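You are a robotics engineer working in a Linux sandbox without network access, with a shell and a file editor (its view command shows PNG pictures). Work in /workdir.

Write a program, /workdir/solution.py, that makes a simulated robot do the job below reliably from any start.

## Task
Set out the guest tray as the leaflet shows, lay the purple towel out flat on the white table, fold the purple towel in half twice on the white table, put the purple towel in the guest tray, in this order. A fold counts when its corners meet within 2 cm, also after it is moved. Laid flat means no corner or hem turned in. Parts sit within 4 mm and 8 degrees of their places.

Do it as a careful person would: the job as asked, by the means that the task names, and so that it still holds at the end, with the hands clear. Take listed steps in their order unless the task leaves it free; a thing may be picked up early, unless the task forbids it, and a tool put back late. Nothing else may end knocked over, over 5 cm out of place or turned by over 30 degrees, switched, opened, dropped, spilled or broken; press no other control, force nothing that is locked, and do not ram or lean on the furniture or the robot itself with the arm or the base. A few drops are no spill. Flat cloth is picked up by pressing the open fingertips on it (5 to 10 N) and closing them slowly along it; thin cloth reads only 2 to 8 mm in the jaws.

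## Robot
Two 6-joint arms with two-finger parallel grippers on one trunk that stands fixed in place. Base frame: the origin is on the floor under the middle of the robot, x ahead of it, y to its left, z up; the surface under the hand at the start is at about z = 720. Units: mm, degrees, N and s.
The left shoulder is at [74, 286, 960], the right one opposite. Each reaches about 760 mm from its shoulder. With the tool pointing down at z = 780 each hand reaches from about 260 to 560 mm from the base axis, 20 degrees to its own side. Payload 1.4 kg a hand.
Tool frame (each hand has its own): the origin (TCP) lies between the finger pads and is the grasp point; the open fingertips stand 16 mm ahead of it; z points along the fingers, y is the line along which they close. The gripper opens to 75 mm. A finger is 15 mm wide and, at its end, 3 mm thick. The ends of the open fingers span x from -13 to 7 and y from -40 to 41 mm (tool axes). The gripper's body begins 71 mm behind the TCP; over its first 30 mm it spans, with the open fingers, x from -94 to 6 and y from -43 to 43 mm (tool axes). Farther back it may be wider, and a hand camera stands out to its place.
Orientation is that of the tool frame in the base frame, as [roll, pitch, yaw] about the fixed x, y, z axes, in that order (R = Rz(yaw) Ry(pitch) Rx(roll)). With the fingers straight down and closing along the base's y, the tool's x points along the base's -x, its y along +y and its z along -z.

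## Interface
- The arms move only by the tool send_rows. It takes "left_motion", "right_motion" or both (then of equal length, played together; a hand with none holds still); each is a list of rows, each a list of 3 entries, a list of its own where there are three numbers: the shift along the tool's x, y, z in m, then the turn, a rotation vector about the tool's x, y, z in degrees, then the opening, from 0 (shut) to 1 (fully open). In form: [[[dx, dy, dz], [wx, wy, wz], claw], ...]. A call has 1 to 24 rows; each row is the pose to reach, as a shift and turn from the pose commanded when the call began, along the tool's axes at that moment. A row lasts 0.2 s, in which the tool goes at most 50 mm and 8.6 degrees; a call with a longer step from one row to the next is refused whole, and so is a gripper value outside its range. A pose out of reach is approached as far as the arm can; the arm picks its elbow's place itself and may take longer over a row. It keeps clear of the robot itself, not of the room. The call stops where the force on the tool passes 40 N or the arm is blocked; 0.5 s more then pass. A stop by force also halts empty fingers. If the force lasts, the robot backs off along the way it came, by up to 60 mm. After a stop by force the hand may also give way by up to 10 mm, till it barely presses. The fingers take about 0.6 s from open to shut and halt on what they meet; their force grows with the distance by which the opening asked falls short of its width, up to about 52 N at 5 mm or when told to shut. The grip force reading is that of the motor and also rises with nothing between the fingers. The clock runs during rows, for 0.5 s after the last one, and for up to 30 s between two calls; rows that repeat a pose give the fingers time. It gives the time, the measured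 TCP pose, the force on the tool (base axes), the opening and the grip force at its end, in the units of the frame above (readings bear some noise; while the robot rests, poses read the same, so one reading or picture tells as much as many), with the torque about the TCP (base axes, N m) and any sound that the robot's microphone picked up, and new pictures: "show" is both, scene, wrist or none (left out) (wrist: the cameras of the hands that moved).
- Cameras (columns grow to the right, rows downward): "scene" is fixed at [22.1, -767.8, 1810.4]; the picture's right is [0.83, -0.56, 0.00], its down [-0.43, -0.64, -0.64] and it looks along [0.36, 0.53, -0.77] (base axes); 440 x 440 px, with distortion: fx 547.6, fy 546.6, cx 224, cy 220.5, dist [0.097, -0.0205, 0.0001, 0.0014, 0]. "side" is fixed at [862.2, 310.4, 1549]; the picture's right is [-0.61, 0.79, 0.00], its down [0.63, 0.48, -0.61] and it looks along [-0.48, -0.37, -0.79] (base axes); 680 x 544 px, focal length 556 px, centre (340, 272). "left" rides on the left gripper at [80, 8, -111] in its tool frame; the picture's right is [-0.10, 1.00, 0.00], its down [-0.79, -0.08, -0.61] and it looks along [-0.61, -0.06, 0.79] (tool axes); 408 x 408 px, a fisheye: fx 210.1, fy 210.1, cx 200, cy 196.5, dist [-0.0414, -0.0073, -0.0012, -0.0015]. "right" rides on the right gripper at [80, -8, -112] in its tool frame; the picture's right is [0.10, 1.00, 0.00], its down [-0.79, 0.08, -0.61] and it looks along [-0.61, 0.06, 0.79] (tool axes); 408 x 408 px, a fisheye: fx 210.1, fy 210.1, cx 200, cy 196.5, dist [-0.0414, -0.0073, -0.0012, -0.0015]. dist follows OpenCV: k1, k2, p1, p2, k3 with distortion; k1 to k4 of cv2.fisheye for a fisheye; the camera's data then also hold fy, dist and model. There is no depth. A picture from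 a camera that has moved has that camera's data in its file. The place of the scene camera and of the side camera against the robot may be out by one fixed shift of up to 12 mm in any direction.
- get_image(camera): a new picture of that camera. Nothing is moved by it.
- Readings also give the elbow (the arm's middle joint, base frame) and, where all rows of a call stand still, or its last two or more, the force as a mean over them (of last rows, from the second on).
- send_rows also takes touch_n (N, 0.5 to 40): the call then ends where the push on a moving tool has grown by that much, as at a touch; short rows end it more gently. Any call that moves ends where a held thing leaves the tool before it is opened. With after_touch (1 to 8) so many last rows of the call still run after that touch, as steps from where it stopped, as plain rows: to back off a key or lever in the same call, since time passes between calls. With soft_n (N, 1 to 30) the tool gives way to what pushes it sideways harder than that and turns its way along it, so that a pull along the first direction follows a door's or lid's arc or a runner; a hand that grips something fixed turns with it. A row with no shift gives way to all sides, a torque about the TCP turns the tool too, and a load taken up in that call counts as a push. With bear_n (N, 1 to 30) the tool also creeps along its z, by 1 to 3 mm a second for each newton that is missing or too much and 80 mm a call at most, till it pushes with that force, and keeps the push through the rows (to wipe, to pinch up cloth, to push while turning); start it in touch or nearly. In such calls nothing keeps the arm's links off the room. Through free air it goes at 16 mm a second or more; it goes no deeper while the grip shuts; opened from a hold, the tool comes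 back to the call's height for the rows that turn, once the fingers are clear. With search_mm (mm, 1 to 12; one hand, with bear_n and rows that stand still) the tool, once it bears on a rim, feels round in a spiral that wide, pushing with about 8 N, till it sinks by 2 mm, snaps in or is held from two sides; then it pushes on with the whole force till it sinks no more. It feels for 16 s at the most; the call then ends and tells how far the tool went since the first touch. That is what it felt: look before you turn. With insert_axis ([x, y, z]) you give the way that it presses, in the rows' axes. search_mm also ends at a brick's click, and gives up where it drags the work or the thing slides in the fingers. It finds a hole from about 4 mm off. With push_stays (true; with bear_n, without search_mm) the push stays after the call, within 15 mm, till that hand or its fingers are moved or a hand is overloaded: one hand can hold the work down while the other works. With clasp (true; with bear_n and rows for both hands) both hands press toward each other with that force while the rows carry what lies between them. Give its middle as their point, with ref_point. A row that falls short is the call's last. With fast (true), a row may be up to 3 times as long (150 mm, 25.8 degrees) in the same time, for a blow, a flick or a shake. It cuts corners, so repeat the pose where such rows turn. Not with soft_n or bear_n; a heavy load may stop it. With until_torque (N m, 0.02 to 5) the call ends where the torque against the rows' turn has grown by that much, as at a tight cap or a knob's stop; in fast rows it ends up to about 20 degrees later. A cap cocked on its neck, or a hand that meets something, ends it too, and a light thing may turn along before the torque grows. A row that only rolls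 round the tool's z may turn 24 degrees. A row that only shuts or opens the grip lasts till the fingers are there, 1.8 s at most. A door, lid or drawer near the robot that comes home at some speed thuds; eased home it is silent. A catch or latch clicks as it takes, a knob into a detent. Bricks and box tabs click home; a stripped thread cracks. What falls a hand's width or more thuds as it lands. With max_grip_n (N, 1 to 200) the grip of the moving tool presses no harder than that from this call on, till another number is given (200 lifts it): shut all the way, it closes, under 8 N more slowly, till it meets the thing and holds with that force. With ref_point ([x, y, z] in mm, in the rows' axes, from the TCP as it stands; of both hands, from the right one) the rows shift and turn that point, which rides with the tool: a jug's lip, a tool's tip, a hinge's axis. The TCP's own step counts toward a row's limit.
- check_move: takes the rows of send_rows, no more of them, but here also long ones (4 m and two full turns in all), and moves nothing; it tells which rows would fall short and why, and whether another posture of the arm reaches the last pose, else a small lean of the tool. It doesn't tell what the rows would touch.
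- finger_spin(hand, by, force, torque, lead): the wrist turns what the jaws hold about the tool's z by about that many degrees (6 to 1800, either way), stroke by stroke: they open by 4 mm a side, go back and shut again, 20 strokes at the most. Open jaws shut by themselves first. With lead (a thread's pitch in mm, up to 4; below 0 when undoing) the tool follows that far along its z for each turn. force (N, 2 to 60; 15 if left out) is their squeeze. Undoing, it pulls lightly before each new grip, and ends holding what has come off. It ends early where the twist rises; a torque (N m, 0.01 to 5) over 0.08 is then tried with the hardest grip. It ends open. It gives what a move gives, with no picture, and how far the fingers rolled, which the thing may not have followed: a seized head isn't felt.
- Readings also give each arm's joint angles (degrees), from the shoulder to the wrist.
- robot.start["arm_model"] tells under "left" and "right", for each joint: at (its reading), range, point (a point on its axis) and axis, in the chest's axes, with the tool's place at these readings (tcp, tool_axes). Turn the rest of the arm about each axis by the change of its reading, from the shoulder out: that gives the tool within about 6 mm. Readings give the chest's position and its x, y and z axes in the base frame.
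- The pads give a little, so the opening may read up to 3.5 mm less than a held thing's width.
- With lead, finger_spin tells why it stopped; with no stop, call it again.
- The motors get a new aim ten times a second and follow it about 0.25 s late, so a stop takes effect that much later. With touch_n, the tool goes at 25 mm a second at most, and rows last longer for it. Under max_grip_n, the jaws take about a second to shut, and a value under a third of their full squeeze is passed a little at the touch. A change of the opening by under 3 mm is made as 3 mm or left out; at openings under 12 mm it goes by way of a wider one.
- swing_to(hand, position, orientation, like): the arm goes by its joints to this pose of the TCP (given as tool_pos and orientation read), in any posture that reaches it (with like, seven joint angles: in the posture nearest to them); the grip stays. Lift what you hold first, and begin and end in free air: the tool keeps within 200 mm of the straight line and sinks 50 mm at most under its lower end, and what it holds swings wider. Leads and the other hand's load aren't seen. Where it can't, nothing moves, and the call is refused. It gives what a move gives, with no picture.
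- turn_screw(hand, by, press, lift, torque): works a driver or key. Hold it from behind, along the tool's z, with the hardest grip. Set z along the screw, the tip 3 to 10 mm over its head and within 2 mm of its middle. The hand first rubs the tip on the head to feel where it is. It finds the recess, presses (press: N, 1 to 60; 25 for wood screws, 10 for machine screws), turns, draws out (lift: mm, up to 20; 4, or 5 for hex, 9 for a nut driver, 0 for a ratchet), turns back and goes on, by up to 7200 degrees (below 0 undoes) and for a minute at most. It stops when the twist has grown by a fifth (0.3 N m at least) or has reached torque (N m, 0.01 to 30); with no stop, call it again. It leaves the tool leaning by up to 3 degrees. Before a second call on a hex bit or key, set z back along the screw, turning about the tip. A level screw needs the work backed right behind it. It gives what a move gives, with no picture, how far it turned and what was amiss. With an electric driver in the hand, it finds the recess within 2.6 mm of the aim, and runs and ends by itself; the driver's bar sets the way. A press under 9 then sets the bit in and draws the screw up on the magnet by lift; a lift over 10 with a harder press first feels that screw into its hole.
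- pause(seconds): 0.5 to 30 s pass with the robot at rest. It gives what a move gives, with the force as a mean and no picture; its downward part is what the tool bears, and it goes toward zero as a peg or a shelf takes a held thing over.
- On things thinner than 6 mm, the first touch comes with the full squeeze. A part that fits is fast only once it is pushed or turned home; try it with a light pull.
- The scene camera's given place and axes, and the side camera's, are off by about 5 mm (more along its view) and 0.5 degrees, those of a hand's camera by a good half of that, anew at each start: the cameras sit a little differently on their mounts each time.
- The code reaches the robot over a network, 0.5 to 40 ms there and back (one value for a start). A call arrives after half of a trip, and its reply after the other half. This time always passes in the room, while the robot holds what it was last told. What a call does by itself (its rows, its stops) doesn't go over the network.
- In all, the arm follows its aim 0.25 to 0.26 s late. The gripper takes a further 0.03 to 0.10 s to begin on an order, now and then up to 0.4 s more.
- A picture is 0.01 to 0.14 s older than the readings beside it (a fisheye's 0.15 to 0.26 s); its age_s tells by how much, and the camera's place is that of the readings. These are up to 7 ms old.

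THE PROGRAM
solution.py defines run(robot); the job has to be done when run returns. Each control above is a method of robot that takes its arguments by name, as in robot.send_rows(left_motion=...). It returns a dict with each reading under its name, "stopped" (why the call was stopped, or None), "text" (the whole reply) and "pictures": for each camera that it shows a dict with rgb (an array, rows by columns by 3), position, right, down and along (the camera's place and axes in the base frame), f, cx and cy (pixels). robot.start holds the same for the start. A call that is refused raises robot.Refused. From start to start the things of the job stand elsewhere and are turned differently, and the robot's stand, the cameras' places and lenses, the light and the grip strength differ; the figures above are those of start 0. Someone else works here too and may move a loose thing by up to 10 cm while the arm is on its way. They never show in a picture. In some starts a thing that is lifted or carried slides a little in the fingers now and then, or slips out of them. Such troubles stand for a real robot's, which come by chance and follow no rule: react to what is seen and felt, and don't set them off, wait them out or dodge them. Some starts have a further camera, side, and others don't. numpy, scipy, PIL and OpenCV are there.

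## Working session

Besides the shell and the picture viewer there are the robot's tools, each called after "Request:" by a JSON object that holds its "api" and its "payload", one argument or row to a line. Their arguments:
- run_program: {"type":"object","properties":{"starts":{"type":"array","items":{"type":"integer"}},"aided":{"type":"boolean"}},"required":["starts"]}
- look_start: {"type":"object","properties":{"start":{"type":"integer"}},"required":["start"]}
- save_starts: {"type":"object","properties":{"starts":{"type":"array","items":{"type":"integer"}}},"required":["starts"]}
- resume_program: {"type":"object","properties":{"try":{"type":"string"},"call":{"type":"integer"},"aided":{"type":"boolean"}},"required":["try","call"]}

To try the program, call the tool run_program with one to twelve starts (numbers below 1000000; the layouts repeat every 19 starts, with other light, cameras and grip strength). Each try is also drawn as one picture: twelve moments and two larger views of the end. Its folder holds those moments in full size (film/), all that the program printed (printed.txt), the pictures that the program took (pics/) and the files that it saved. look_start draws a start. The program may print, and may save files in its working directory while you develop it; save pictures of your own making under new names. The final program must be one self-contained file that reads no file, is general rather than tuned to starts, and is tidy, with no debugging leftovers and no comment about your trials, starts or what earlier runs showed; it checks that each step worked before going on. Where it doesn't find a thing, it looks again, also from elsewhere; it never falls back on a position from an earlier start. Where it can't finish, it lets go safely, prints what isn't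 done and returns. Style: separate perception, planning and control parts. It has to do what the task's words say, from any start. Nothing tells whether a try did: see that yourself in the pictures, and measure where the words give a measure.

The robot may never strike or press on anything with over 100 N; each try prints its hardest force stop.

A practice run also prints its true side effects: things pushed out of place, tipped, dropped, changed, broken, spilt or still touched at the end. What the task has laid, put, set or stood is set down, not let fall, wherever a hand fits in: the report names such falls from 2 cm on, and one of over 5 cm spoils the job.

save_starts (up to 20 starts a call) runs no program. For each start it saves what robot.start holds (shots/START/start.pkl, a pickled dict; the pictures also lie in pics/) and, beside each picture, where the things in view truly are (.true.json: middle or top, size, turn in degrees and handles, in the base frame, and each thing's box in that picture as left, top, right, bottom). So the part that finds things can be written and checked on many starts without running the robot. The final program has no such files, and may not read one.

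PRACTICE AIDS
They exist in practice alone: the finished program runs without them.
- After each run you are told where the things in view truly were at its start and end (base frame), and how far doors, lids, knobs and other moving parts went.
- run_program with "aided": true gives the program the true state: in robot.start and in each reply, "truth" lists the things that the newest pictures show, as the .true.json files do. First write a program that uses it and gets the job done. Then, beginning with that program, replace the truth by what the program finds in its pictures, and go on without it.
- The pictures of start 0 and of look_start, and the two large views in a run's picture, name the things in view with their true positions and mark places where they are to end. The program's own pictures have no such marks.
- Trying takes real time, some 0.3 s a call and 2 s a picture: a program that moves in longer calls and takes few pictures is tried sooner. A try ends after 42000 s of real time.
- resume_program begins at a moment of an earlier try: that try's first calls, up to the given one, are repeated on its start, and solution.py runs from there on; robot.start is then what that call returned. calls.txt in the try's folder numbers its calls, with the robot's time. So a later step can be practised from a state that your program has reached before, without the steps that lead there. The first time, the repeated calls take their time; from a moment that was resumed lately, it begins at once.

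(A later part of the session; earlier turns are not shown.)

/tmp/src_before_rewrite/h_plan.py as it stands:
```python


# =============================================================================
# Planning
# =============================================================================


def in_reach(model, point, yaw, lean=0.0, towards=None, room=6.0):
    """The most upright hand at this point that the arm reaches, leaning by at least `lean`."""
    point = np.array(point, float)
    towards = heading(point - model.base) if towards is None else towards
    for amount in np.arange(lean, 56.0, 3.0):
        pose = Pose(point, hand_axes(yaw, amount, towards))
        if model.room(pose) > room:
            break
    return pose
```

```bash
cd /workdir && ls && wc -l src/*.py exp/dev.py && cat src/a_geometry.py src/b_shapes.py src/c_camera.py
```

```text
build.py
dbg.py
dry.py
ed.py
exp
lastrun.py
lib.py
pics
pics.py
runs
shots
solution.py
src
start0
t1.py
t10.py
t11.py
t12.py
t13.py
t14.py
t15.py
t16.py
t17.py
t18.py
t2.py
t20.py
t21.py
t22.py
t23.py
t24.py
t25.py
t26.py
t27.py
t28.py
t29.py
t3.py
t30.py
t31.py
t32.py
t33.py
t34.py
t35.py
t36.py
t37.py
t38.py
t39.py
t4.py
t40.py
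t41.py
t42.py
t43.py
t44.py
t45.py
t46.py
t47.py
t48.py
t49.py
t5.py
t50.py
t51.py
t52.py
t53.py
t54.py
t6.py
t7.py
t8.py
t9.py
tmp
tools_mont.py
   94 src/a_geometry.py
   36 src/b_shapes.py
  177 src/c_camera.py
  100 src/d_tray.py
  146 src/f_towel.py
  118 src/g_kinematics.py
   50 src/h_plan.py
  212 src/i_towel_plan.py
  205 src/j_control.py
   72 src/k_scene.py
  220 src/m_towel.py
   65 exp/dev.py
 1495 total
import math
from dataclasses import dataclass, replace

import cv2
import numpy as np
from scipy import ndimage, optimize
from scipy.spatial.transform import Rotation

# =============================================================================
# Geometry
# =============================================================================

UP = np.array([0.0, 0.0, 1.0])
FINGERS_DOWN = np.diag([-1.0, 1.0, -1.0])


def vec(*values):
    return np.array(values, float)


def norm(v):
    return float(np.linalg.norm(v))


def unit(v):
    return np.asarray(v, float) / max(norm(v), 1e-9)


def at_height(xy, z):
    return vec(xy[0], xy[1], z)


def heading(v):
    return math.degrees(math.atan2(v[1], v[0]))


def direction(degrees):
    return vec(math.cos(math.radians(degrees)), math.sin(math.radians(degrees)))


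def wrap(degrees, period=360.0):
    return (degrees + period / 2) % period - period / 2


def turn(rotation_vector):
    """Rotation matrix of a rotation vector in degrees."""
    return cv2.Rodrigues(np.radians(np.asarray(rotation_vector, float)))[0]


def turn_vector(matrix):
    return Rotation.from_matrix(matrix).as_rotvec(degrees=True)


def hand_axes(yaw=0.0, lean=0.0, towards=None):
    """Fingers down, turned by yaw, their tips then swung by lean to the heading `towards`."""
    way = direction(yaw if towards is None else towards)
    return turn(vec(way[1], -way[0], 0.0) * lean) @ turn([0, 0, yaw]) @ FINGERS_DOWN


class Pose:
    """A rigid frame: place p in mm and axes R as columns."""

    def __init__(self, p=(0.0, 0.0, 0.0), R=None):
        self.p = np.array(p, float)
        self.R = np.eye(3) if R is None else np.array(R, float)

    def __matmul__(self, other):
        return Pose(self.p + self.R @ other.p, self.R @ other.R)

    def inverse(self):
        return Pose(-self.R.T @ self.p, self.R.T)

    def outward(self, points):
        return np.asarray(points, float) @ self.R.T + self.p

    def inward(self, points):
        return (np.asarray(points, float) - self.p) @ self.R

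    def shifted(self, shift):
        return Pose(self.p + shift, self.R)

    def nudged(self, step):
        """Shifted by step[:3] and turned about its own origin by step[3:], in outer axes."""
        return Pose(self.p + step[:3], turn(step[3:]) @ self.R)

    def step_to(self, other):
        return np.r_[other.p - self.p, turn_vector(other.R @ self.R.T)]

    def blend(self, other, share):
        return self.nudged(self.step_to(other) * share)

    @property
    def yaw(self):
        return heading(self.R[:, 0])


# =============================================================================
# Known shapes (mm). The world frame is the base frame, levelled on the tray.
# =============================================================================

TABLE = 720.0
BOARD = 728.0
TRAY_FLOOR = 734.0
TRAY_TOP = 754.0

# In the tray's frame: its middle is the origin, and the towel bay is on the +y side.
TRAY_HALF = vec(134.0, 153.0)
TRAY_WALL = 6.0
DIVIDER_Y = -36.1
BOTTLE_RINGS = [vec(x, -61.5) for x in (96.0, 32.0, -32.0, -96.0)]
JAR_RING = vec(63.8, -114.1)
DISH_FRAME = vec(-64.5, -113.0)
BAY = vec(0.0, 57.0)
BOARD_MIDDLE = vec(-10.3, -77.3)
BOARD_HALF = vec(165.0, 240.0)

# In the tool frame, with y counted from a finger's pad.
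FULL_OPENING = 75.0
FINGERTIP = 16.0
FINGER_Z = vec(14.0, 6.0, -4.0, -16.0, -28.0, -40.0, -60.0)
FINGER_BACK_X = vec(-7.1, -14.5, -21.6, -29.1, -36.2, -45.0, -80.0)
FINGER_OUTER_Y = vec(-0.3, 2.3, 4.0, 6.1, 11.1, 16.1, 24.5)
FINGER_FRONT_X = 9.5
FINGER_END = vec(5.85, 1.5, FINGERTIP)

TOWEL_LENGTH = 410.0
TOWEL_WIDTH = 270.0
STRIPE_PITCH = TOWEL_LENGTH / 6
STRIPE_WIDTH = 8.0
LAYER = 4.5


# =============================================================================
# Perception: pictures and edges
# =============================================================================

WHITE = 170.0


def sample(image, pixels):
    """Bilinear values of an image at an array of (column, row) pairs."""
    flat = pixels.reshape(-1, 2).astype(np.float32)
    padded = np.zeros((-(-len(flat) // 512) * 512 or 512, 2), np.float32)
    padded[:len(flat)] = flat
    values = cv2.remap(image, padded.reshape(-1, 512, 2), None, cv2.INTER_LINEAR, borderMode=cv2.BORDER_REPLICATE)
    return values.reshape((-1,) + image.shape[2:])[:len(flat)].reshape(pixels.shape[:-1] + image.shape[2:])


def camera_pose(picture):
    left, _, right = np.linalg.svd(np.array([picture["right"], picture["down"], picture["along"]], float).T)
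    return Pose(picture["position"], left @ right)


class View:
    """A picture of a hand's fisheye camera, white-balanced on the table, with where it was taken from."""

    def __init__(self, picture, camera, mount, opening):
        self.focal = vec(picture["f"], picture.get("fy", picture["f"]))
        self.centre = vec(picture["cx"], picture["cy"])
        self.bend = np.array(picture["dist"], float)
        self.camera, self.mount, self.opening = camera, mount, opening
        raw = np.asarray(picture["rgb"], np.float32)
        self.hidden = self._behind_gripper(raw.shape[:2])
        self.rgb = raw * (WHITE / self._table_colour(raw))
        self.grey = self.rgb.mean(axis=2)
        hsv = cv2.cvtColor(cv2.GaussianBlur(self.rgb, (0, 0), 0.8), cv2.COLOR_RGB2HSV)
        self.hue, self.saturation, self.value = cv2.split(hsv)

    @property
    def hand(self):
        return self.camera @ self.mount.inverse()

    def _distorted(self, angle):
        square = np.minimum(angle * angle, 2.0)
        return 1 + square * np.polyval(self.bend[::-1], square)

    def project(self, points, camera=None):
        local = (camera or self.camera).inward(points)
        off_axis = np.hypot(local[..., 0], local[..., 1]) + 1e-9
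        angle = np.arctan2(off_axis, local[..., 2])
        return local[..., :2] * (angle * self._distorted(angle) / off_axis)[..., None] * self.focal + self.centre

    def sight(self, pixels):
        """World directions in which these pixels look."""
        flat = (np.asarray(pixels, float) - self.centre) / self.focal
        radius = np.linalg.norm(flat, axis=-1) + 1e-9
        angle = radius
        for _ in range(8):
            angle = radius / self._distorted(angle)
        local = np.concatenate([flat * (np.sin(angle) / radius)[..., None], np.cos(angle)[..., None]], axis=-1)
        return local @ self.camera.R.T

    def on_plane(self, pixels, z):
        way = self.sight(pixels)
        return self.camera.p + way * ((z - self.camera.p[2]) / np.minimum(way[..., 2], -1e-3))[..., None]

    def shows(self, pixels):
        return sample(self.hidden, pixels) < 0.1

    def coloured(self, hue, width, saturation, value=30.0):
        near = np.abs(wrap(self.hue - hue)) < width
        return (near & (self.saturation > saturation) & (self.value > value)).astype(np.float32)

    def pale(self, value=95.0):
        return ((self.saturation < 0.2) & (self.value > value)).astype(np.float32)

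    def unknown(self):
        """Pixels that show the robot itself, or nothing."""
        dark = ((self.value < 70) & (self.saturation < 0.22)).astype(np.uint8)
        return np.maximum(self.hidden, cv2.morphologyEx(dark, cv2.MORPH_OPEN, np.ones((5, 5))))

    def _behind_gripper(self, shape):
        rows, columns = np.indices(shape)
        mask = (np.hypot(columns - self.centre[0], rows - self.centre[1]) > 0.99 * self.focal[0]).astype(np.uint8)
        mask[int(self.project(vec(5.0, 0.0, -52.0), self.mount)[1]):] = 1
        for side in (1, -1):
            inner, outer, end = finger_outline(self.opening, side, FINGER_Z)
            corners = self.project(np.vstack([end, outer, inner[::-1]]), self.mount)
            cv2.fillPoly(mask, [np.round(corners).astype(np.int32)], 1)
        return cv2.dilate(mask, np.ones((5, 5)), borderValue=1).astype(np.float32)

    def _table_colour(self, raw):
        rows, columns = np.indices(raw.shape[:2])[:, ::4, ::4]
        colours = raw[::4, ::4]
        top, low = colours.max(axis=2), colours.min(axis=2)
        downward = self.sight(np.stack([columns, rows], axis=-1))[..., 2] < -0.5
        table = downward & (self.hidden[::4, ::4] == 0) & (top > 95) & (top - low < 0.25 * top)
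        return np.median(colours[table], axis=0) if table.sum() > 50 else np.full(3, WHITE, np.float32)


class Fit:
    """Fitted parameters, their information matrix, and how many of the edge points in sight agree."""

    def __init__(self, values, information, agreeing, in_sight):
        self.values, self.information = values, information
        self.agreeing = int(agreeing)
        self.share = agreeing / max(in_sight, 1)


def outward_normals(pixels, ahead):
    along = ahead - pixels
    along /= np.linalg.norm(along, axis=1)[:, None] + 1e-9
    return np.c_[along[:, 1], -along[:, 0]]


def fit_edges(edges_at, spread, reaches, start=None):
    """Moves a model till its outline lies on edges in the picture.

    edges_at(values) gives (trace, normals, in_sight, rate): trace(values) are the outline's pixels, and
    rate(spots) tells how much each spot along each normal looks like that edge. The values are expected
    within `spread` of zero; `reaches` are the search lengths in pixels, round by round.
    """
    values = np.zeros(len(spread)) if start is None else np.array(start, float)
    prior = np.diag(1.0 / np.asarray(spread, float) ** 2)
    for reach in reaches:
        trace, normals, in_sight, rate = edges_at(values)
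        pixels = trace(values)
        offsets = np.linspace(-reach, reach, 2 * min(int(4 * reach), 20) + 1)
        rating = rate(pixels[:, None] + normals[:, None] * offsets[None, :, None])
        if reach > 3:
            rating = rating * np.exp(-0.35 * (offsets / reach) ** 2)
        best = rating.argmax(axis=1)
        found = in_sight & (rating.max(axis=1) > 0) & (best > 0) & (best < len(offsets) - 1)
        slopes = np.stack([np.sum((trace(values + 0.1 * axis) - pixels) * normals, axis=1) / 0.1
                           for axis in np.eye(len(values))], axis=1)[found]
        misses = offsets[best][found]
        step = np.zeros(len(values))
        for scale in (reach, reach / 2, reach / 4, reach / 4):
            weights = 1 / (1 + ((misses - slopes @ step) / scale) ** 2) ** 2
            information = slopes.T @ (slopes * weights[:, None])
            step = np.linalg.solve(information + prior, slopes.T @ (weights * misses) - prior @ values)
        values = values + step
    return Fit(values, information, np.sum(np.abs(misses - slopes @ step) < 0.8), in_sight.sum())


def finger_outline(opening, side, heights):
    """Inner edge, outer edge and end of one finger as its own camera sees it, in the tool frame."""
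    pad, same = opening / 2, np.ones(len(heights))
    inner = np.c_[np.interp(-heights, -FINGER_Z, FINGER_BACK_X), same * side * (pad + 0.6), heights]
    outer = np.c_[same * FINGER_FRONT_X, side * (pad + np.interp(-heights, -FINGER_Z, FINGER_OUTER_Y)), heights]
    return inner, outer, (FINGER_END + vec(0, pad, 0)) * vec(1, side, 1)


def measure_mount(view, given):
    """Where the camera sits on its hand, from the outline of the open fingers; None if that isn't clear."""
    heights = np.arange(11.0, -40.0, -2.0)
    points, ahead = [], []
    for side in (1, -1):
        inner, outer, end = finger_outline(view.opening, side, heights)
        inner_ahead = finger_outline(view.opening, side, heights + 0.5 * side)[0]
        outer_ahead = finger_outline(view.opening, side, heights - 0.5 * side)[1]
        points += [inner, outer, [end] * 4]
        ahead += [inner_ahead, outer_ahead, [end + vec(0, 0.5, 0)] * 4]
    points, ahead = np.vstack(points), np.vstack(ahead)

    def edges_at(values):
        normals = outward_normals(view.project(points, given.nudged(values)), view.project(ahead, given.nudged(values)))

        def rate(spots):
            step = sample(view.grey, spots + normals[:, None]) - sample(view.grey, spots - normals[:, None])
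            finger = sample(view.value, spots - 2.5 * normals[:, None]) < 85
            return (step - 8) * finger

        return lambda v: view.project(points, given.nudged(v)), normals, np.ones(len(points), bool), rate

    fit = fit_edges(edges_at, vec(4, 4, 4, 0.3, 0.3, 0.3), (12, 8, 5, 3, 2, 2))
    return fit.values if fit.share > 0.6 else None
```

```bash
cd /workdir && cat src/d_tray.py src/g_kinematics.py src/h_plan.py
```

```text
# =============================================================================
# Perception: the tray
# =============================================================================


def on_floor(xy, yaw=0.0, z=0.0):
    return Pose(at_height(xy, z), turn([0, 0, yaw]))


def bamboo(view):
    return view.coloured(33, 15, 0.36, 45)


def tray_ridges():
    """Points on the tops of the tray's walls and rings, with the way across and the half width there."""
    ridges = []
    x, y = TRAY_HALF - TRAY_WALL / 2
    for first, last in (((-x, -y), (-x, y)), ((x, -y), (x, y)), ((-x, -y), (x, -y)), ((-x, y), (x, y)),
                        ((-x, DIVIDER_Y), (x, DIVIDER_Y))):
        along = unit(np.subtract(last, first))
        for length in np.arange(8.0, norm(np.subtract(last, first)) - 6, 6.0):
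            ridges.append([*(first + along * length), TRAY_TOP, along[1], -along[0], 0, TRAY_WALL / 2])
    for middle, radius, top in [(ring, 17.9, 748.0) for ring in BOTTLE_RINGS] + [(JAR_RING, 26.7, 746.2)]:
        for angle in range(0, 360, 12):
            ridges.append([*(middle + direction(angle) * radius), top, *direction(angle), 0, 1.5])
    ridges = np.array(ridges)
    return ridges[:, :3], ridges[:, 3:6], ridges[:, 6]


RIDGES = tray_ridges()


def fit_tray(view, tray, spread, reaches):
    """The shift and turn of the camera that lays the tray's ridges on those in the picture."""
    points, across, half_widths = tray.outward(RIDGES[0]), RIDGES[1] @ tray.R.T, RIDGES[2]
    warmth = view.rgb[..., 0] - 0.7 * view.rgb[..., 2]
    wood = bamboo(view)

    def edges_at(values):
        camera = view.camera.nudged(values)
        pixels = view.project(points, camera)
        normals = outward_normals(pixels, view.project(points + np.cross(across, UP), camera))
        along = np.c_[-normals[:, 1], normals[:, 0]]
        scale = np.abs(np.sum((view.project(points + across, camera) - pixels) * normals, axis=1))
        half = np.maximum(half_widths * scale, 0.9)

        def rate(spots):
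            def level(offset):
                return sum(sample(warmth, spots + (normals * offset[:, None] + along * k)[:, None]) for k in (-1, 0, 1)) / 3

            flanks = [np.maximum(level(side * (half - 0.8)) - level(side * (half + 0.9)) + 3, 0) for side in (1, -1)]
            ridge = 2 * np.sqrt(flanks[0] * flanks[1]) - 11
            return np.minimum(ridge, 55) * (sample(wood, spots) > 0.3) * view.shows(spots)

        return lambda v: view.project(points, view.camera.nudged(v)), normals, view.shows(pixels), rate

    return fit_edges(edges_at, spread, reaches)


def search_tray(view, yaws=(0.0,)):
    """Rough pose of the tray: the best match of its shape in a map of what is bamboo; None if there is none."""
    cell = 6.0
    xs, ys = np.arange(0.0, 900.0, cell), np.arange(-750.0, 450.0, cell)
    grid = np.stack(np.meshgrid(xs, ys, [TRAY_TOP - 8], indexing="ij"), axis=-1)[:, :, 0]
    pixels = view.project(grid)
    evidence = (2 * sample(bamboo(view), pixels) - 1) * (1 - sample(view.unknown(), pixels))
    around = np.stack(np.meshgrid(*[np.arange(-40, 41) * cell] * 2, [0.0], indexing="ij"), axis=-1)[:, :, 0]
    best, pose = 0.3, None
    for yaw in yaws:
        outside = (np.abs(on_floor((0, 0), yaw).inward(around)[..., :2]) - TRAY_HALF).max(axis=-1)
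        shape = np.where(outside < 0, 1.0, np.where(outside < 30, -1.0, 0.0)).astype(np.float32)
        match = cv2.filter2D(evidence, -1, shape / np.abs(shape).sum(), borderType=cv2.BORDER_CONSTANT)
        i, j = np.unravel_index(match.argmax(), match.shape)
        if match[i, j] > best:
            best, pose = match[i, j], on_floor((xs[i], ys[j]), yaw)
    return pose


def match_tray_area(view, tray):
    """The camera's pose that lays the tray's area on the bamboo in the picture, good to a few pixels."""
    flat = np.stack(np.meshgrid(np.arange(-175.0, 180, 10), np.arange(-195.0, 200, 10)), axis=-1).reshape(-1, 2)
    inside = np.all(np.abs(flat) < TRAY_HALF + 2, axis=1)
    points = tray.outward(np.c_[flat, np.full(len(flat), TRAY_TOP - 4)])
    known = 1 - view.unknown()
    values = np.zeros(6)
    for blur in (8.0, 4.0, 2.0):
        wood = cv2.GaussianBlur(bamboo(view) * known, (0, 0), blur) / (cv2.GaussianBlur(known, (0, 0), blur) + 1e-3)
        seen = sample(known, view.project(points, view.camera.nudged(values))) > 0.9

        def misses(v):
            return np.r_[sample(wood, view.project(points[seen], view.camera.nudged(v))) - inside[seen],
                         v / vec(25, 25, 10, 5, 5, 5)]

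        for _ in range(5):
            slopes = np.stack([(misses(values + e) - misses(values - e)) / (2 * e.sum())
                               for e in np.diag([2, 2, 2, 0.5, 0.5, 0.5])], axis=1)
            values = values - np.linalg.solve(slopes.T @ slopes, slopes.T @ misses(values))
    return view.camera.nudged(values)


# =============================================================================
# The arm's model: kinematics, and how far the true hand is from the read one
# =============================================================================


def read_pose(readings, side):
    axes = Rotation.from_euler("xyz", readings[side + "_orientation"], degrees=True).as_matrix()
    return Pose(readings[side + "_tool_pos"], axes)


class ArmModel:
    """An arm's chain with its errors: joint offsets, sag under its weight, and shifts at the base and the hand."""

    SPREAD = np.r_[[5.0], [3.0] * 5, [0.7] * 3, [15.0] * 3, [4.0] * 3, [1.0] * 3]
    USUAL = np.r_[np.zeros(6), 1.0, -1.3, 1.3, np.zeros(9)]
    UNEXPLAINED = np.diag(vec(0.6, 0.6, 0.6, 0.12, 0.12, 0.12) ** 2)
    FRICTION_LAG = vec(0.16, 0.43, 0.33, 0.16, 0.2, 0.27)
    # The readings are unreliable near a straight elbow and near the stop of the wrist's pitch.
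    KEEP_OFF = np.array([[0, 0], [0, 0], [39, 0], [0, -6], [0, 0], [0, 0]])
    STIFFNESS = vec(80.0, 70.0, 80.0, 22.0, 16.0, 16.0)

    def __init__(self, start, side):
        model = start["arm_model"][side]
        self.moving = [i for i, axis in enumerate(model["axis"]) if norm(axis) > 0.5]
        self.zero = np.array(model["at"])[self.moving]
        self.limits = np.array(model["range"])[self.moving] + self.KEEP_OFF
        self.points = np.array(model["point"])[self.moving]
        self.axes = np.array([unit(model["axis"][i]) for i in self.moving])
        self.chest = Pose(start["chest position"], np.array(start["chest axes"]).T)
        self.tool = Pose(model["tcp"], Rotation.from_matrix(np.array(model["tool_axes"]).T).as_matrix())
        self.errors = self.USUAL.copy()
        self.sightings = []

    @property
    def base(self):
        return self.chest.outward(self.points[0])

    def chain(self, joints):
        """The read pose of the hand, and a point on each joint's axis with that axis."""
        frame, points, axes = self.chest, [], []
        for point, axis, angle in zip(self.points, self.axes, joints - self.zero):
            points.append(frame.outward(point))
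            axes.append(frame.R @ axis)
            rotation = turn(axis * angle)
            frame = frame @ Pose(point - rotation @ point, rotation)
        return frame @ self.tool, np.array(points), np.array(axes)

    def true_chain(self, joints, errors=None):
        errors = self.errors if errors is None else errors
        hand, points, axes = self.chain(joints)
        levers = np.array([points[4], points[4], hand.p]) - points[1:4]
        weight = (axes[1:4, 1] * levers[:, 0] - axes[1:4, 0] * levers[:, 1]) / 300.0
        hand, points, axes = self.chain(joints + errors[:6] + np.r_[0, weight * errors[6:9], 0, 0])
        return hand.shifted(errors[9:12]) @ Pose(errors[12:15], turn(errors[15:])), points + errors[9:12], axes

    def lead(self, joints, slack, press):
        """Degrees by which the aim must be ahead of each joint, against its friction and to press down."""
        hand, points, axes = self.chain(joints)
        torques = -press * np.cross(axes, hand.outward(UP * FINGERTIP) - points)[:, 2] / 1000
        return self.FRICTION_LAG * slack + np.degrees(torques / self.STIFFNESS)

    def solve(self, target, joints, chain=None):
        """Joint angles near the given ones that put the hand at the target; None if there are none."""
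        for _ in range(25):
            hand, points, axes = (chain or self.true_chain)(joints)
            miss = hand.step_to(target)
            if norm(miss) < 0.03:
                return joints
            slopes = np.vstack([np.radians(np.cross(axes, hand.p - points)).T, axes.T])
            step = np.linalg.solve(slopes.T @ slopes + 1e-3 * np.eye(6), slopes.T @ miss)
            joints = joints + step * min(1.0, 25.0 / np.abs(step).max())
        return None

    def room(self, target):
        """Degrees that the tightest joint has left with the hand at the target; negative if out of reach."""
        outward = heading(target.p - self.base)
        sense = self.axes[0, 2]
        rest = self.zero[0] + sense * wrap(outward - heading(self.tool.p - self.points[0]))
        roll = self.zero[5] + np.sign(self.axes[5, 2]) * wrap(
            heading(target.R[:, 1]) - heading(self.tool.R[:, 1]) - sense * (rest - self.zero[0]))
        joints = self.solve(target, vec(rest, 35.0, 90.0, 45.0, 90.0, roll))
        if joints is None:
            return -1.0
        return self.to_stops(joints).min()

    def to_stops(self, joints):
        """Degrees that each joint has left, whether it is where it reads or where it seems to be."""
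        both = np.array([joints, joints + self.errors[:6]])
        return np.minimum(both - self.limits[:, 0], self.limits[:, 1] - both).min(axis=0)

    def joints_of(self, readings, side):
        """Joint angles that agree with the finer reading of the tool's pose."""
        rough = np.array(readings[side + "_joint angles"], float)[self.moving]
        fine = self.solve(read_pose(readings, side), rough, self.chain)
        return rough if fine is None else fine

    def learn(self, joints, mount, camera, information):
        """Takes in a camera pose that a picture has shown."""
        covariance = 0.5 * np.linalg.inv(information + 1e-5 * np.eye(6)) + self.UNEXPLAINED
        weight = np.linalg.cholesky(np.linalg.inv(covariance)).T
        self._refit(lambda errors: weight @ (self.true_chain(joints, errors)[0] @ mount).step_to(camera))

    def learn_height(self, joints, point, z):
        """Takes in the height at which a point of the hand has touched."""
        self._refit(lambda errors: (z - self.true_chain(joints, errors)[0].outward([point])[:, 2]) / 0.7)

    def _refit(self, miss):
        steps = 0.05 * np.eye(len(self.errors))
        for _ in range(3):
            here = miss(self.errors)
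            slopes = np.stack([(here - miss(self.errors + step)) / 0.05 for step in steps], axis=1)
            newest = (slopes, here + slopes @ self.errors)
            rows = np.vstack([s[0] for s in self.sightings + [newest]] + [np.diag(1 / self.SPREAD)])
            sides = np.concatenate([s[1] for s in self.sightings + [newest]] + [self.USUAL / self.SPREAD])
            self.errors = np.linalg.lstsq(rows, sides, rcond=None)[0]
        self.sightings.append(newest)


# =============================================================================
# Planning: hand poses
# =============================================================================


def least_lean(model, pose_at, most=50.0):
    """The pose_at(lean) with the least lean that the arm reaches with room to spare, or else the roomiest."""
    rooms = []
    for lean in np.arange(0.0, most + 1, 5.0):
        rooms.append(model.room(pose_at(lean)))
        if rooms[-1] > 5:
            low, high = max(lean - 5, 0), lean
            while high - low > 1:
                middle = (low + high) / 2
                low, high = (low, middle) if model.room(pose_at(middle)) > 5 else (middle, high)
            return pose_at(high)
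    return pose_at(5.0 * np.argmax(rooms))


def lean_of(pose):
    return math.degrees(math.acos(min(-pose.R[2, 2], 1.0)))


def leaning_out(model, point, axes, lean):
    """These axes with the fingers swung away from the arm's shoulder."""
    outward = direction(heading(point - model.base))
    return turn(vec(outward[1], -outward[0], 0) * lean) @ axes


def in_reach(model, point, yaw, lean=0.0):
    """The hand at this point, leaning outward as far as the arm needs."""
    point = np.array(point, float)
    return least_lean(model, lambda more: Pose(point, leaning_out(model, point, hand_axes(yaw, lean), more)))


def on_tips(point, axes):
    return Pose(point - axes[:, 2] * FINGERTIP + UP * 6 * abs(axes[2, 0]), axes)


def tips_at(model, point, yaw, lean=0.0):
    """The hand with its fingertips at this point, leaning outward as far as the arm needs."""
    return least_lean(model, lambda more: on_tips(point, leaning_out(model, point, hand_axes(yaw, lean), more)))


def tips_level_at(model, point, yaw, lean=0.0):
    """The hand with both fingertips at this point's height: it leans only about the line of closing."""
    sense = 1 if abs(wrap(heading(point - model.base) - yaw)) < 90 else -1
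    return least_lean(model, lambda more: on_tips(point, hand_axes(yaw, lean + sense * more)), 40.0)
```

```bash
cd /workdir && cat src/j_control.py src/k_scene.py exp/dev.py build.py
```

```text
# =============================================================================
# Control: moving the true hands through the world
# =============================================================================

MOST_ROWS = 24
JOINT_STEP = vec(7.5, 7.5, 7.5, 7.5, 7.5, 10.0)


class Trouble(Exception):
    """A step did not work."""


def in_steps(starts, waypoints, stride, swing, least=1):
    """Poses for one row each, taking several hands together in straight lines through their waypoints."""
    rows = []
    for goals in waypoints:
        steps = [start.step_to(goal) for start, goal in zip(starts, goals)]
        count = max(least, *[math.ceil(max(norm(step[:3]) / stride, norm(step[3:]) / swing)) for step in steps])
        rows += [[start.blend(goal, (k + 1) / count) for start, goal in zip(starts, goals)] for k in range(count)]
        starts = goals
    return rows


@dataclass
class Aim:
    """What an arm is told: the pose as its motors read it, the opening, and how hard the fingertips press down.

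    `wish` is the true pose that this is meant to bring about, `slack` the side of its friction that each joint
    is on, and `spare` what else its aim needs to be ahead of it.
    """

    pose: Pose
    opening: float
    press: float = 0.0
    wish: Pose = None
    slack: np.ndarray = 0.0
    spare: np.ndarray = 0.0
    rows: int = 1


class Body:
    """The robot's controls, with its latest readings."""

    def __init__(self, robot):
        self.robot = robot
        self.left, self.right = Arm(self, "left"), Arm(self, "right")
        self.take(robot.start)

    def take(self, readings):
        self.readings = readings
        for arm in (self.left, self.right):
            arm.joints = arm.model.joints_of(readings, arm.side)
            arm.width = float(readings[arm.side + "_gripper_width"])
            arm.force = np.array(readings[arm.side + "_force"], float)

    def send(self, aims, **options):
        """Sends {arm: [aim for each row]}; gives why the call ended early, or None."""
        motions = {}
        for arm, own in aims.items():
            steps = [arm.aim.pose.inverse() @ aim.pose for aim in own]
            motions[arm.side + "_motion"] = [[(step.p / 1000).tolist(), turn_vector(step.R).tolist(),
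                                              float(np.clip(aim.opening / FULL_OPENING, 0, 1))]
                                             for step, aim in zip(steps, own)]
        self.take(self.robot.send_rows(**motions, **options))
        ended = self.readings["stopped"] or next((key for key in self.readings if "out of reach" in key), None)
        for arm, own in aims.items():
            arm.aim = own[-1]
            if ended:
                arm.aim = Aim(read_pose(self.readings, arm.side), own[-1].opening)
        return ended

    def move(self, goals, stride=35.0, swing=7.0, rows=1, dwell=0, opening=None, press=None, **options):
        """Takes {arm: [waypoints]} together in straight lines, in at least so many rows, while the opening and
        the press change evenly to the given ones. Gives why that ended early, or None."""
        arms = list(goals)
        count = max(len(own) for own in goals.values())
        waypoints = [[own[min(k, len(own) - 1)] for own in goals.values()] for k in range(count)]
        starts = [arm.stand for arm in arms]
        path = in_steps(starts, waypoints, stride, swing)
        if len(path) < rows:
            path = [[start.blend(goal, (k + 1) / rows) for start, goal in zip(starts, waypoints[-1])] for k in range(rows)]
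        ramp = np.r_[np.arange(1, len(path) + 1) / len(path), np.ones(dwell)]
        path += [path[-1]] * dwell
        wishes = {}
        for k, arm in enumerate(arms):
            openings = arm.aim.opening + (0 if opening is None else opening - arm.aim.opening) * ramp
            presses = arm.aim.press + (0 if press is None else press - arm.aim.press) * ramp
            wishes[arm] = list(zip([poses[k] for poses in path], openings, presses))
        done, ended = 0, None
        while done < len(path) and not ended:
            aims = {arm: [arm.aim] for arm in arms}
            for together in zip(*[arm.aims_for(wishes[arm][done:done + MOST_ROWS]) for arm in arms]):
                parts = in_steps([own[-1].pose for own in aims.values()], [[aim.pose for aim in together]], 48.0, 8.4,
                                 min(max(aim.rows for aim in together), 8))
                if len(aims[arms[0]]) + len(parts) > MOST_ROWS + 1:
                    break
                for k, (own, aim) in enumerate(zip(aims.values(), together)):
                    own += [replace(aim, pose=poses[k]) for poses in parts]
                done += 1
            ended = self.send({arm: own[1:] for arm, own in aims.items()}, **options)
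        return ended

    def settle(self, goals, tolerance=1.0, tries=3, **options):
        """Takes out what the soft joints leave of the way to {arm: pose}."""
        for _ in range(tries):
            off = {arm: [goal] for arm, goal in goals.items() if norm((arm.pose.p - goal.p) * vec(1, 1, 0.5)) > tolerance}
            if off:
                self.move(off, dwell=1, **options)

    def shift(self, arms, shift, **options):
        return self.move({arm: [arm.stand.shifted(shift)] for arm in arms}, **options)

    def jaws(self, arms, opening, **options):
        """Takes the fingers there with the hands at rest."""
        return self.send({arm: [replace(arm.aim, opening=opening)] for arm in arms}, **options)

    def pause(self, seconds):
        self.take(self.robot.pause(seconds=seconds))


class Arm:
    """One arm, spoken to in poses of its true hand in the world."""

    def __init__(self, body, side):
        start = body.robot.start
        self.body, self.side = body, side
        self.model = ArmModel(start, side)
        self.given_mount = read_pose(start, side).inverse() @ camera_pose(start["pictures"][side])
        self.mount = self.given_mount
        self.mount_errors = []
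        self.joints = self.width = self.force = None
        self.aim = Aim(read_pose(start, side), FULL_OPENING)

    @property
    def pose(self):
        return self.model.true_chain(self.joints)[0]

    @property
    def tip(self):
        return self.pose.outward(UP * FINGERTIP)

    @property
    def stand(self):
        """Where the next move starts. Pressed fingertips stick, so their place tells little about the aim."""
        return self.aim.wish if self.aim.press else self.pose

    def aims_for(self, wishes):
        """Aims that take the true hand from where it is through these (pose, opening, press).

        Each joint keeps the lead that its aim has over it in free air. The lead is changed by what
        friction takes where the joint turns back, and by what the joint gives under the press.
        """
        model, joints, slack, spare = self.model, self.joints, self.aim.slack, self.aim.spare
        if self.aim.press:
            joints = self._joints_for(self.aim.wish, joints)
        else:
            told = model.solve(self.aim.pose, joints, model.chain)
            spare = 0.0 if told is None else told - joints - model.lead(joints, slack, 0.0)
        aims = []
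        for pose, opening, press in wishes:
            before, joints = joints, self._joints_for(pose, joints)
            slack = np.clip(slack + (joints - before) / 0.15, -1, 1)
            told = model.chain(joints + spare + model.lead(joints, slack, press))[0]
            rows = int(np.max(np.abs(joints - before) / JOINT_STEP) + 0.9) or 1
            aims.append(Aim(told, opening, press, pose, slack, spare, rows))
        return aims

    def _joints_for(self, pose, near):
        """Where the arm is too short for the pose, the hand leans outward till it gets there."""
        outward = direction(heading(pose.p - self.model.base))
        for lean in range(0, 50, 2):
            joints = self.model.solve(Pose(pose.p, turn(vec(outward[1], -outward[0], 0) * lean) @ pose.R), near)
            if joints is not None and self.model.to_stops(joints)[2:4].min() > 1.0:
                return joints
        raise Trouble(f"the {self.side} hand can't reach {np.round(pose.p)}")

    def move(self, *waypoints, **options):
        return self.body.move({self: waypoints}, **options)

    def shift(self, shift, **options):
        return self.move(self.stand.shifted(shift), **options)

    def settle(self, goal, **options):
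        self.body.settle({self: goal}, **options)

    def jaws(self, opening, **options):
        return self.body.jaws([self], opening, **options)

    def learn_touch(self, z):
        """The fingertips stand on something of this height."""
        before = self.pose
        self.model.learn_height(self.joints, vec(-6 * np.sign(before.R[2, 0]), 0, FINGERTIP), z)
        self.aim.wish = self.pose @ before.inverse() @ self.stand

    def picture(self):
        picture = self.body.robot.get_image(camera=self.side)["pictures"][self.side]
        return View(picture, self.pose @ self.mount, self.mount, self.width)

    def learn_mount(self, view):
        errors = measure_mount(view, self.given_mount)
        if errors is not None:
            self.mount_errors.append(errors)
            self.mount = view.mount = self.given_mount.nudged(np.median(self.mount_errors, axis=0))


# =============================================================================
# The job: finding the tray, and teaching each arm where it truly is
# =============================================================================


class Scene:
    """Where the tray and its board are. Every picture that shows the tray refines the model of its arm."""

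    def __init__(self, body):
        self.body = body
        self.tray = self.board = None

    def look(self, arm):
        view = arm.picture()
        fit = fit_tray(view, self.tray, vec(3, 3, 3, 0.6, 0.6, 0.6), (5, 3, 2, 2))
        if fit.share < 0.4 and fit.agreeing < 150 and self._find_moved_tray(view):
            return view
        if fit.agreeing > 45 and fit.share > 0.4:
            view.camera = view.camera.nudged(fit.values)
            arm.model.learn(arm.joints, arm.mount, view.camera, fit.information)
        return view

    def _find_moved_tray(self, view):
        rough = search_tray(view, self.tray.yaw + np.arange(-30.0, 31.0, 5.0))
        if rough is None:
            return False
        fit = fit_tray(view, rough, vec(15, 15, 1, 0.2, 0.2, 4), (10, 7, 5, 3, 2, 2))
        if fit.agreeing < 150 or fit.share < 0.6:
            return False
        tray = view.camera @ view.camera.nudged(fit.values).inverse() @ rough
        self.tray = on_floor(tray.outward(UP * TRAY_TOP), tray.yaw)
        return True

    def sight_tray(self, arm):
        """Teaches an arm that may still be far off; tells whether its picture showed the tray."""
        view = arm.picture()
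        arm.learn_mount(view)
        tray = self.tray or search_tray(view)
        if tray is None:
            return False
        for start in (view.camera, match_tray_area(view, tray)):
            view.camera = start
            for reaches in ((12, 9, 7, 5, 3, 2), (4, 3, 2, 2)):
                fit = fit_tray(view, tray, vec(60, 60, 60, 10, 10, 10), reaches)
                view.camera = view.camera.nudged(fit.values)
            if fit.agreeing > 130 and fit.share > 0.55:
                if self.tray is None:
                    self.tray, self.board = tray, tray @ on_floor(BOARD_MIDDLE)
                arm.model.learn(arm.joints, arm.mount, view.camera, fit.information)
                return True
        return False

    def find_tray(self):
        left, right = self.body.left, self.body.right
        if self.sight_tray(left) or self.sight_tray(right):
            return
        for y in (-200.0, -350.0, -80.0):
            right.move(Pose((380, y, 980), hand_axes()), dwell=2)
            if self.sight_tray(right):
                return
        raise Trouble("the tray isn't found")

    def teach(self, arm, poses):
        seen = 0
        for pose in poses:
            if arm.model.room(pose) > 5:
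                arm.move(pose, dwell=2)
                seen += self.sight_tray(arm)
        if seen < 2:
            raise Trouble(f"the {arm.side} hand's camera doesn't show the tray clearly")
# ---------------------------------------------------------------- development harness
import os, pickle, builtins, traceback
np.set_printoptions(precision=1, suppress=True, linewidth=220)
START = int(os.getcwd().split('start')[-1].split('_')[0]) if 'start' in os.getcwd() else 0
VARIANT = START // 19
_out = open('out.txt', 'w') if 'runs' in os.getcwd() else None
def say(*a): builtins.print(*a, file=_out, flush=True)
def wall():
    open('.t', 'w').write('x'); return os.stat('.t').st_mtime
class Recorder:
    def __init__(s, robot):
        s.robot = robot; s.start = robot.start; s.Refused = robot.Refused; s.truth = {}; s.n = 0; s.t0 = wall(); s.f = open('log.pkl', 'wb'); s.clock = 0
        s.keep('start', {}, robot.start)
    def keep(s, name, kw, res):
        for t in res.get('truth', []): s.truth[t['name']] = t
        s.clock = res.get('clock', s.clock)
        pickle.dump((name, kw, res), s.f); s.f.flush(); return res
    def __getattr__(s, name):
        def call(**kw):
            s.n += 1
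            res = s.keep(name, kw, getattr(s.robot, name)(**kw))
            odd = [f'{k}:{str(v)[:70]}' for k, v in res.items() if ('short' in k or 'sound' in k or 'reach' in k) and v]
            if res.get('stopped') or odd: say(f'   #{s.n} t={s.clock}', (res.get('stopped') or '')[:90], odd or '')
            return res
        return call
    def mark(s, *a): say(f'#{s.n} t={s.clock:.0f} w={wall() - s.t0:.0f}', *a)
    def state(s, body, scene):
        pickle.dump(dict(n=s.n, tray=(scene.tray.p, scene.tray.R), board=(scene.board.p, scene.board.R), truth=s.truth, start={k: v for k, v in s.start.items()},
                         **{a.side: (a.aim.pose.p, a.aim.pose.R, a.aim.opening, a.aim.press, a.aim.slack, a.model.errors, a.model.sightings, a.mount.p, a.mount.R) for a in (body.left, body.right)}), open(f'state{s.n}.pkl', 'wb'))
    def towel(s, tag='', cam=None):
        if cam: s.get_image(camera=cam)
        t = s.truth['purple towel']; C = np.array(t['own_corners'])
        s.mark('TOWEL', tag, C.astype(int).tolist(), 'sides', np.linalg.norm(C - np.roll(C, -1, 0), axis=1).astype(int), 'top', t['top_z'], 'open', t['lies_open']); return C
REC = []
def fmt(a):
    if isinstance(a, (tuple, list)) and any(isinstance(b, np.ndarray) for b in a): return ' '.join(fmt(b) for b in a) + ' |'
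    return str(np.round(a).astype(int).tolist()).replace(' ', '') if isinstance(a, np.ndarray) else str(a).replace(', ', ',')
def trace(*a, truth=False):
    t = REC[0].truth.get('purple towel') if truth else None
    REC[0].mark(*[fmt(b) for b in a], *(['TRUE', fmt(np.array(t['own_corners'])), t['lies_open']] if t else []))
def begin(robot, teach=('left', 'right')):
    rec = Recorder(robot); REC[:] = [rec]; body = Body(rec); scene = Scene(body); L, R = body.left, body.right
    if rec.truth:
        t = rec.truth['bamboo guest tray']['centre']; scene.tray = on_floor(t); scene.board = scene.tray @ on_floor(BOARD_MIDDLE)
    rec.fake = getattr(type(robot), 'fake', False)
    if rec.fake: scene.sight_tray = lambda arm: True; scene.look = lambda arm: None
    scene.find_tray(); T = scene.tray.p
    def P(x, y, z, *a): return Pose((T[0] + x, T[1] + y, z), hand_axes(*a))
    if 'left' in teach:
        scene.teach(L, [in_reach(L.model, (T[0] + x, T[1] + y, z), yaw, lean) for x, y, z, yaw, lean in ((-20, 150, 890, -70, 10), (70, 130, 860, -20, 15), (20, 110, 900, 50, 0))])
    L.move(Pose((330, max(T[1] + 450, 250), 930), hand_axes(0, 10)))
    if 'right' in teach:
        scene.teach(R, [in_reach(R.model, (T[0] + x, T[1] + y, z), yaw, lean) for x, y, z, yaw, lean in ((0, -120, 930, 0, 10), (0, -60, 880, -60, 0), (20, 0, 880, 30, 20), (-30, 130, 880, 80, 25))])
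    rec.mark('taught')
    return rec, body, scene, L, R
def resumed(robot, path):
    S = pickle.load(open(path, 'rb')); now = robot.start; rec = Recorder(robot); REC[:] = [rec]; rec.start = S['start']; rec.truth = {**S['truth'], **rec.truth}; rec.fake = False
    body = Body(rec); scene = Scene(body); scene.tray = Pose(*S['tray']); scene.board = Pose(*S['board'])
    for a in (body.left, body.right):
        v = S[a.side]; a.aim = Aim(Pose(v[0], v[1]), v[2], slack=v[4]); a.model.errors, a.model.sightings, a.mount = v[5], v[6], Pose(v[7], v[8])
    body.pause(0.5)
    return rec, body, scene, body.left, body.right
def run(robot):
    try: experiment(robot)
    except Exception: say('CRASH', *[l.split(', ', 1)[-1][:150] for l in traceback.format_exc().split('\n')[1:] if l.startswith('  File') or not l.startswith(' ')][-6:]); builtins.print('failed, see out.txt')
import glob,sys
def source(final=False):
    text=''.join(open(f).read() for f in sorted(glob.glob('/workdir/src/*.py')))
    return ''.join(l for l in text.splitlines(True) if not(final and l.rstrip().endswith('#dev')))
if __name__=='__main__':
    open('/workdir/lib.py','w').write(source()+'\ndef trace(*a,**k): pass\n')
    if len(sys.argv)>1: open('/workdir/solution.py','w').write(source(True) if sys.argv[1]=='final' else source()+'\n\n'+open('/workdir/exp/dev.py').read()+'\n\n'+open(sys.argv[1]).read())
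```

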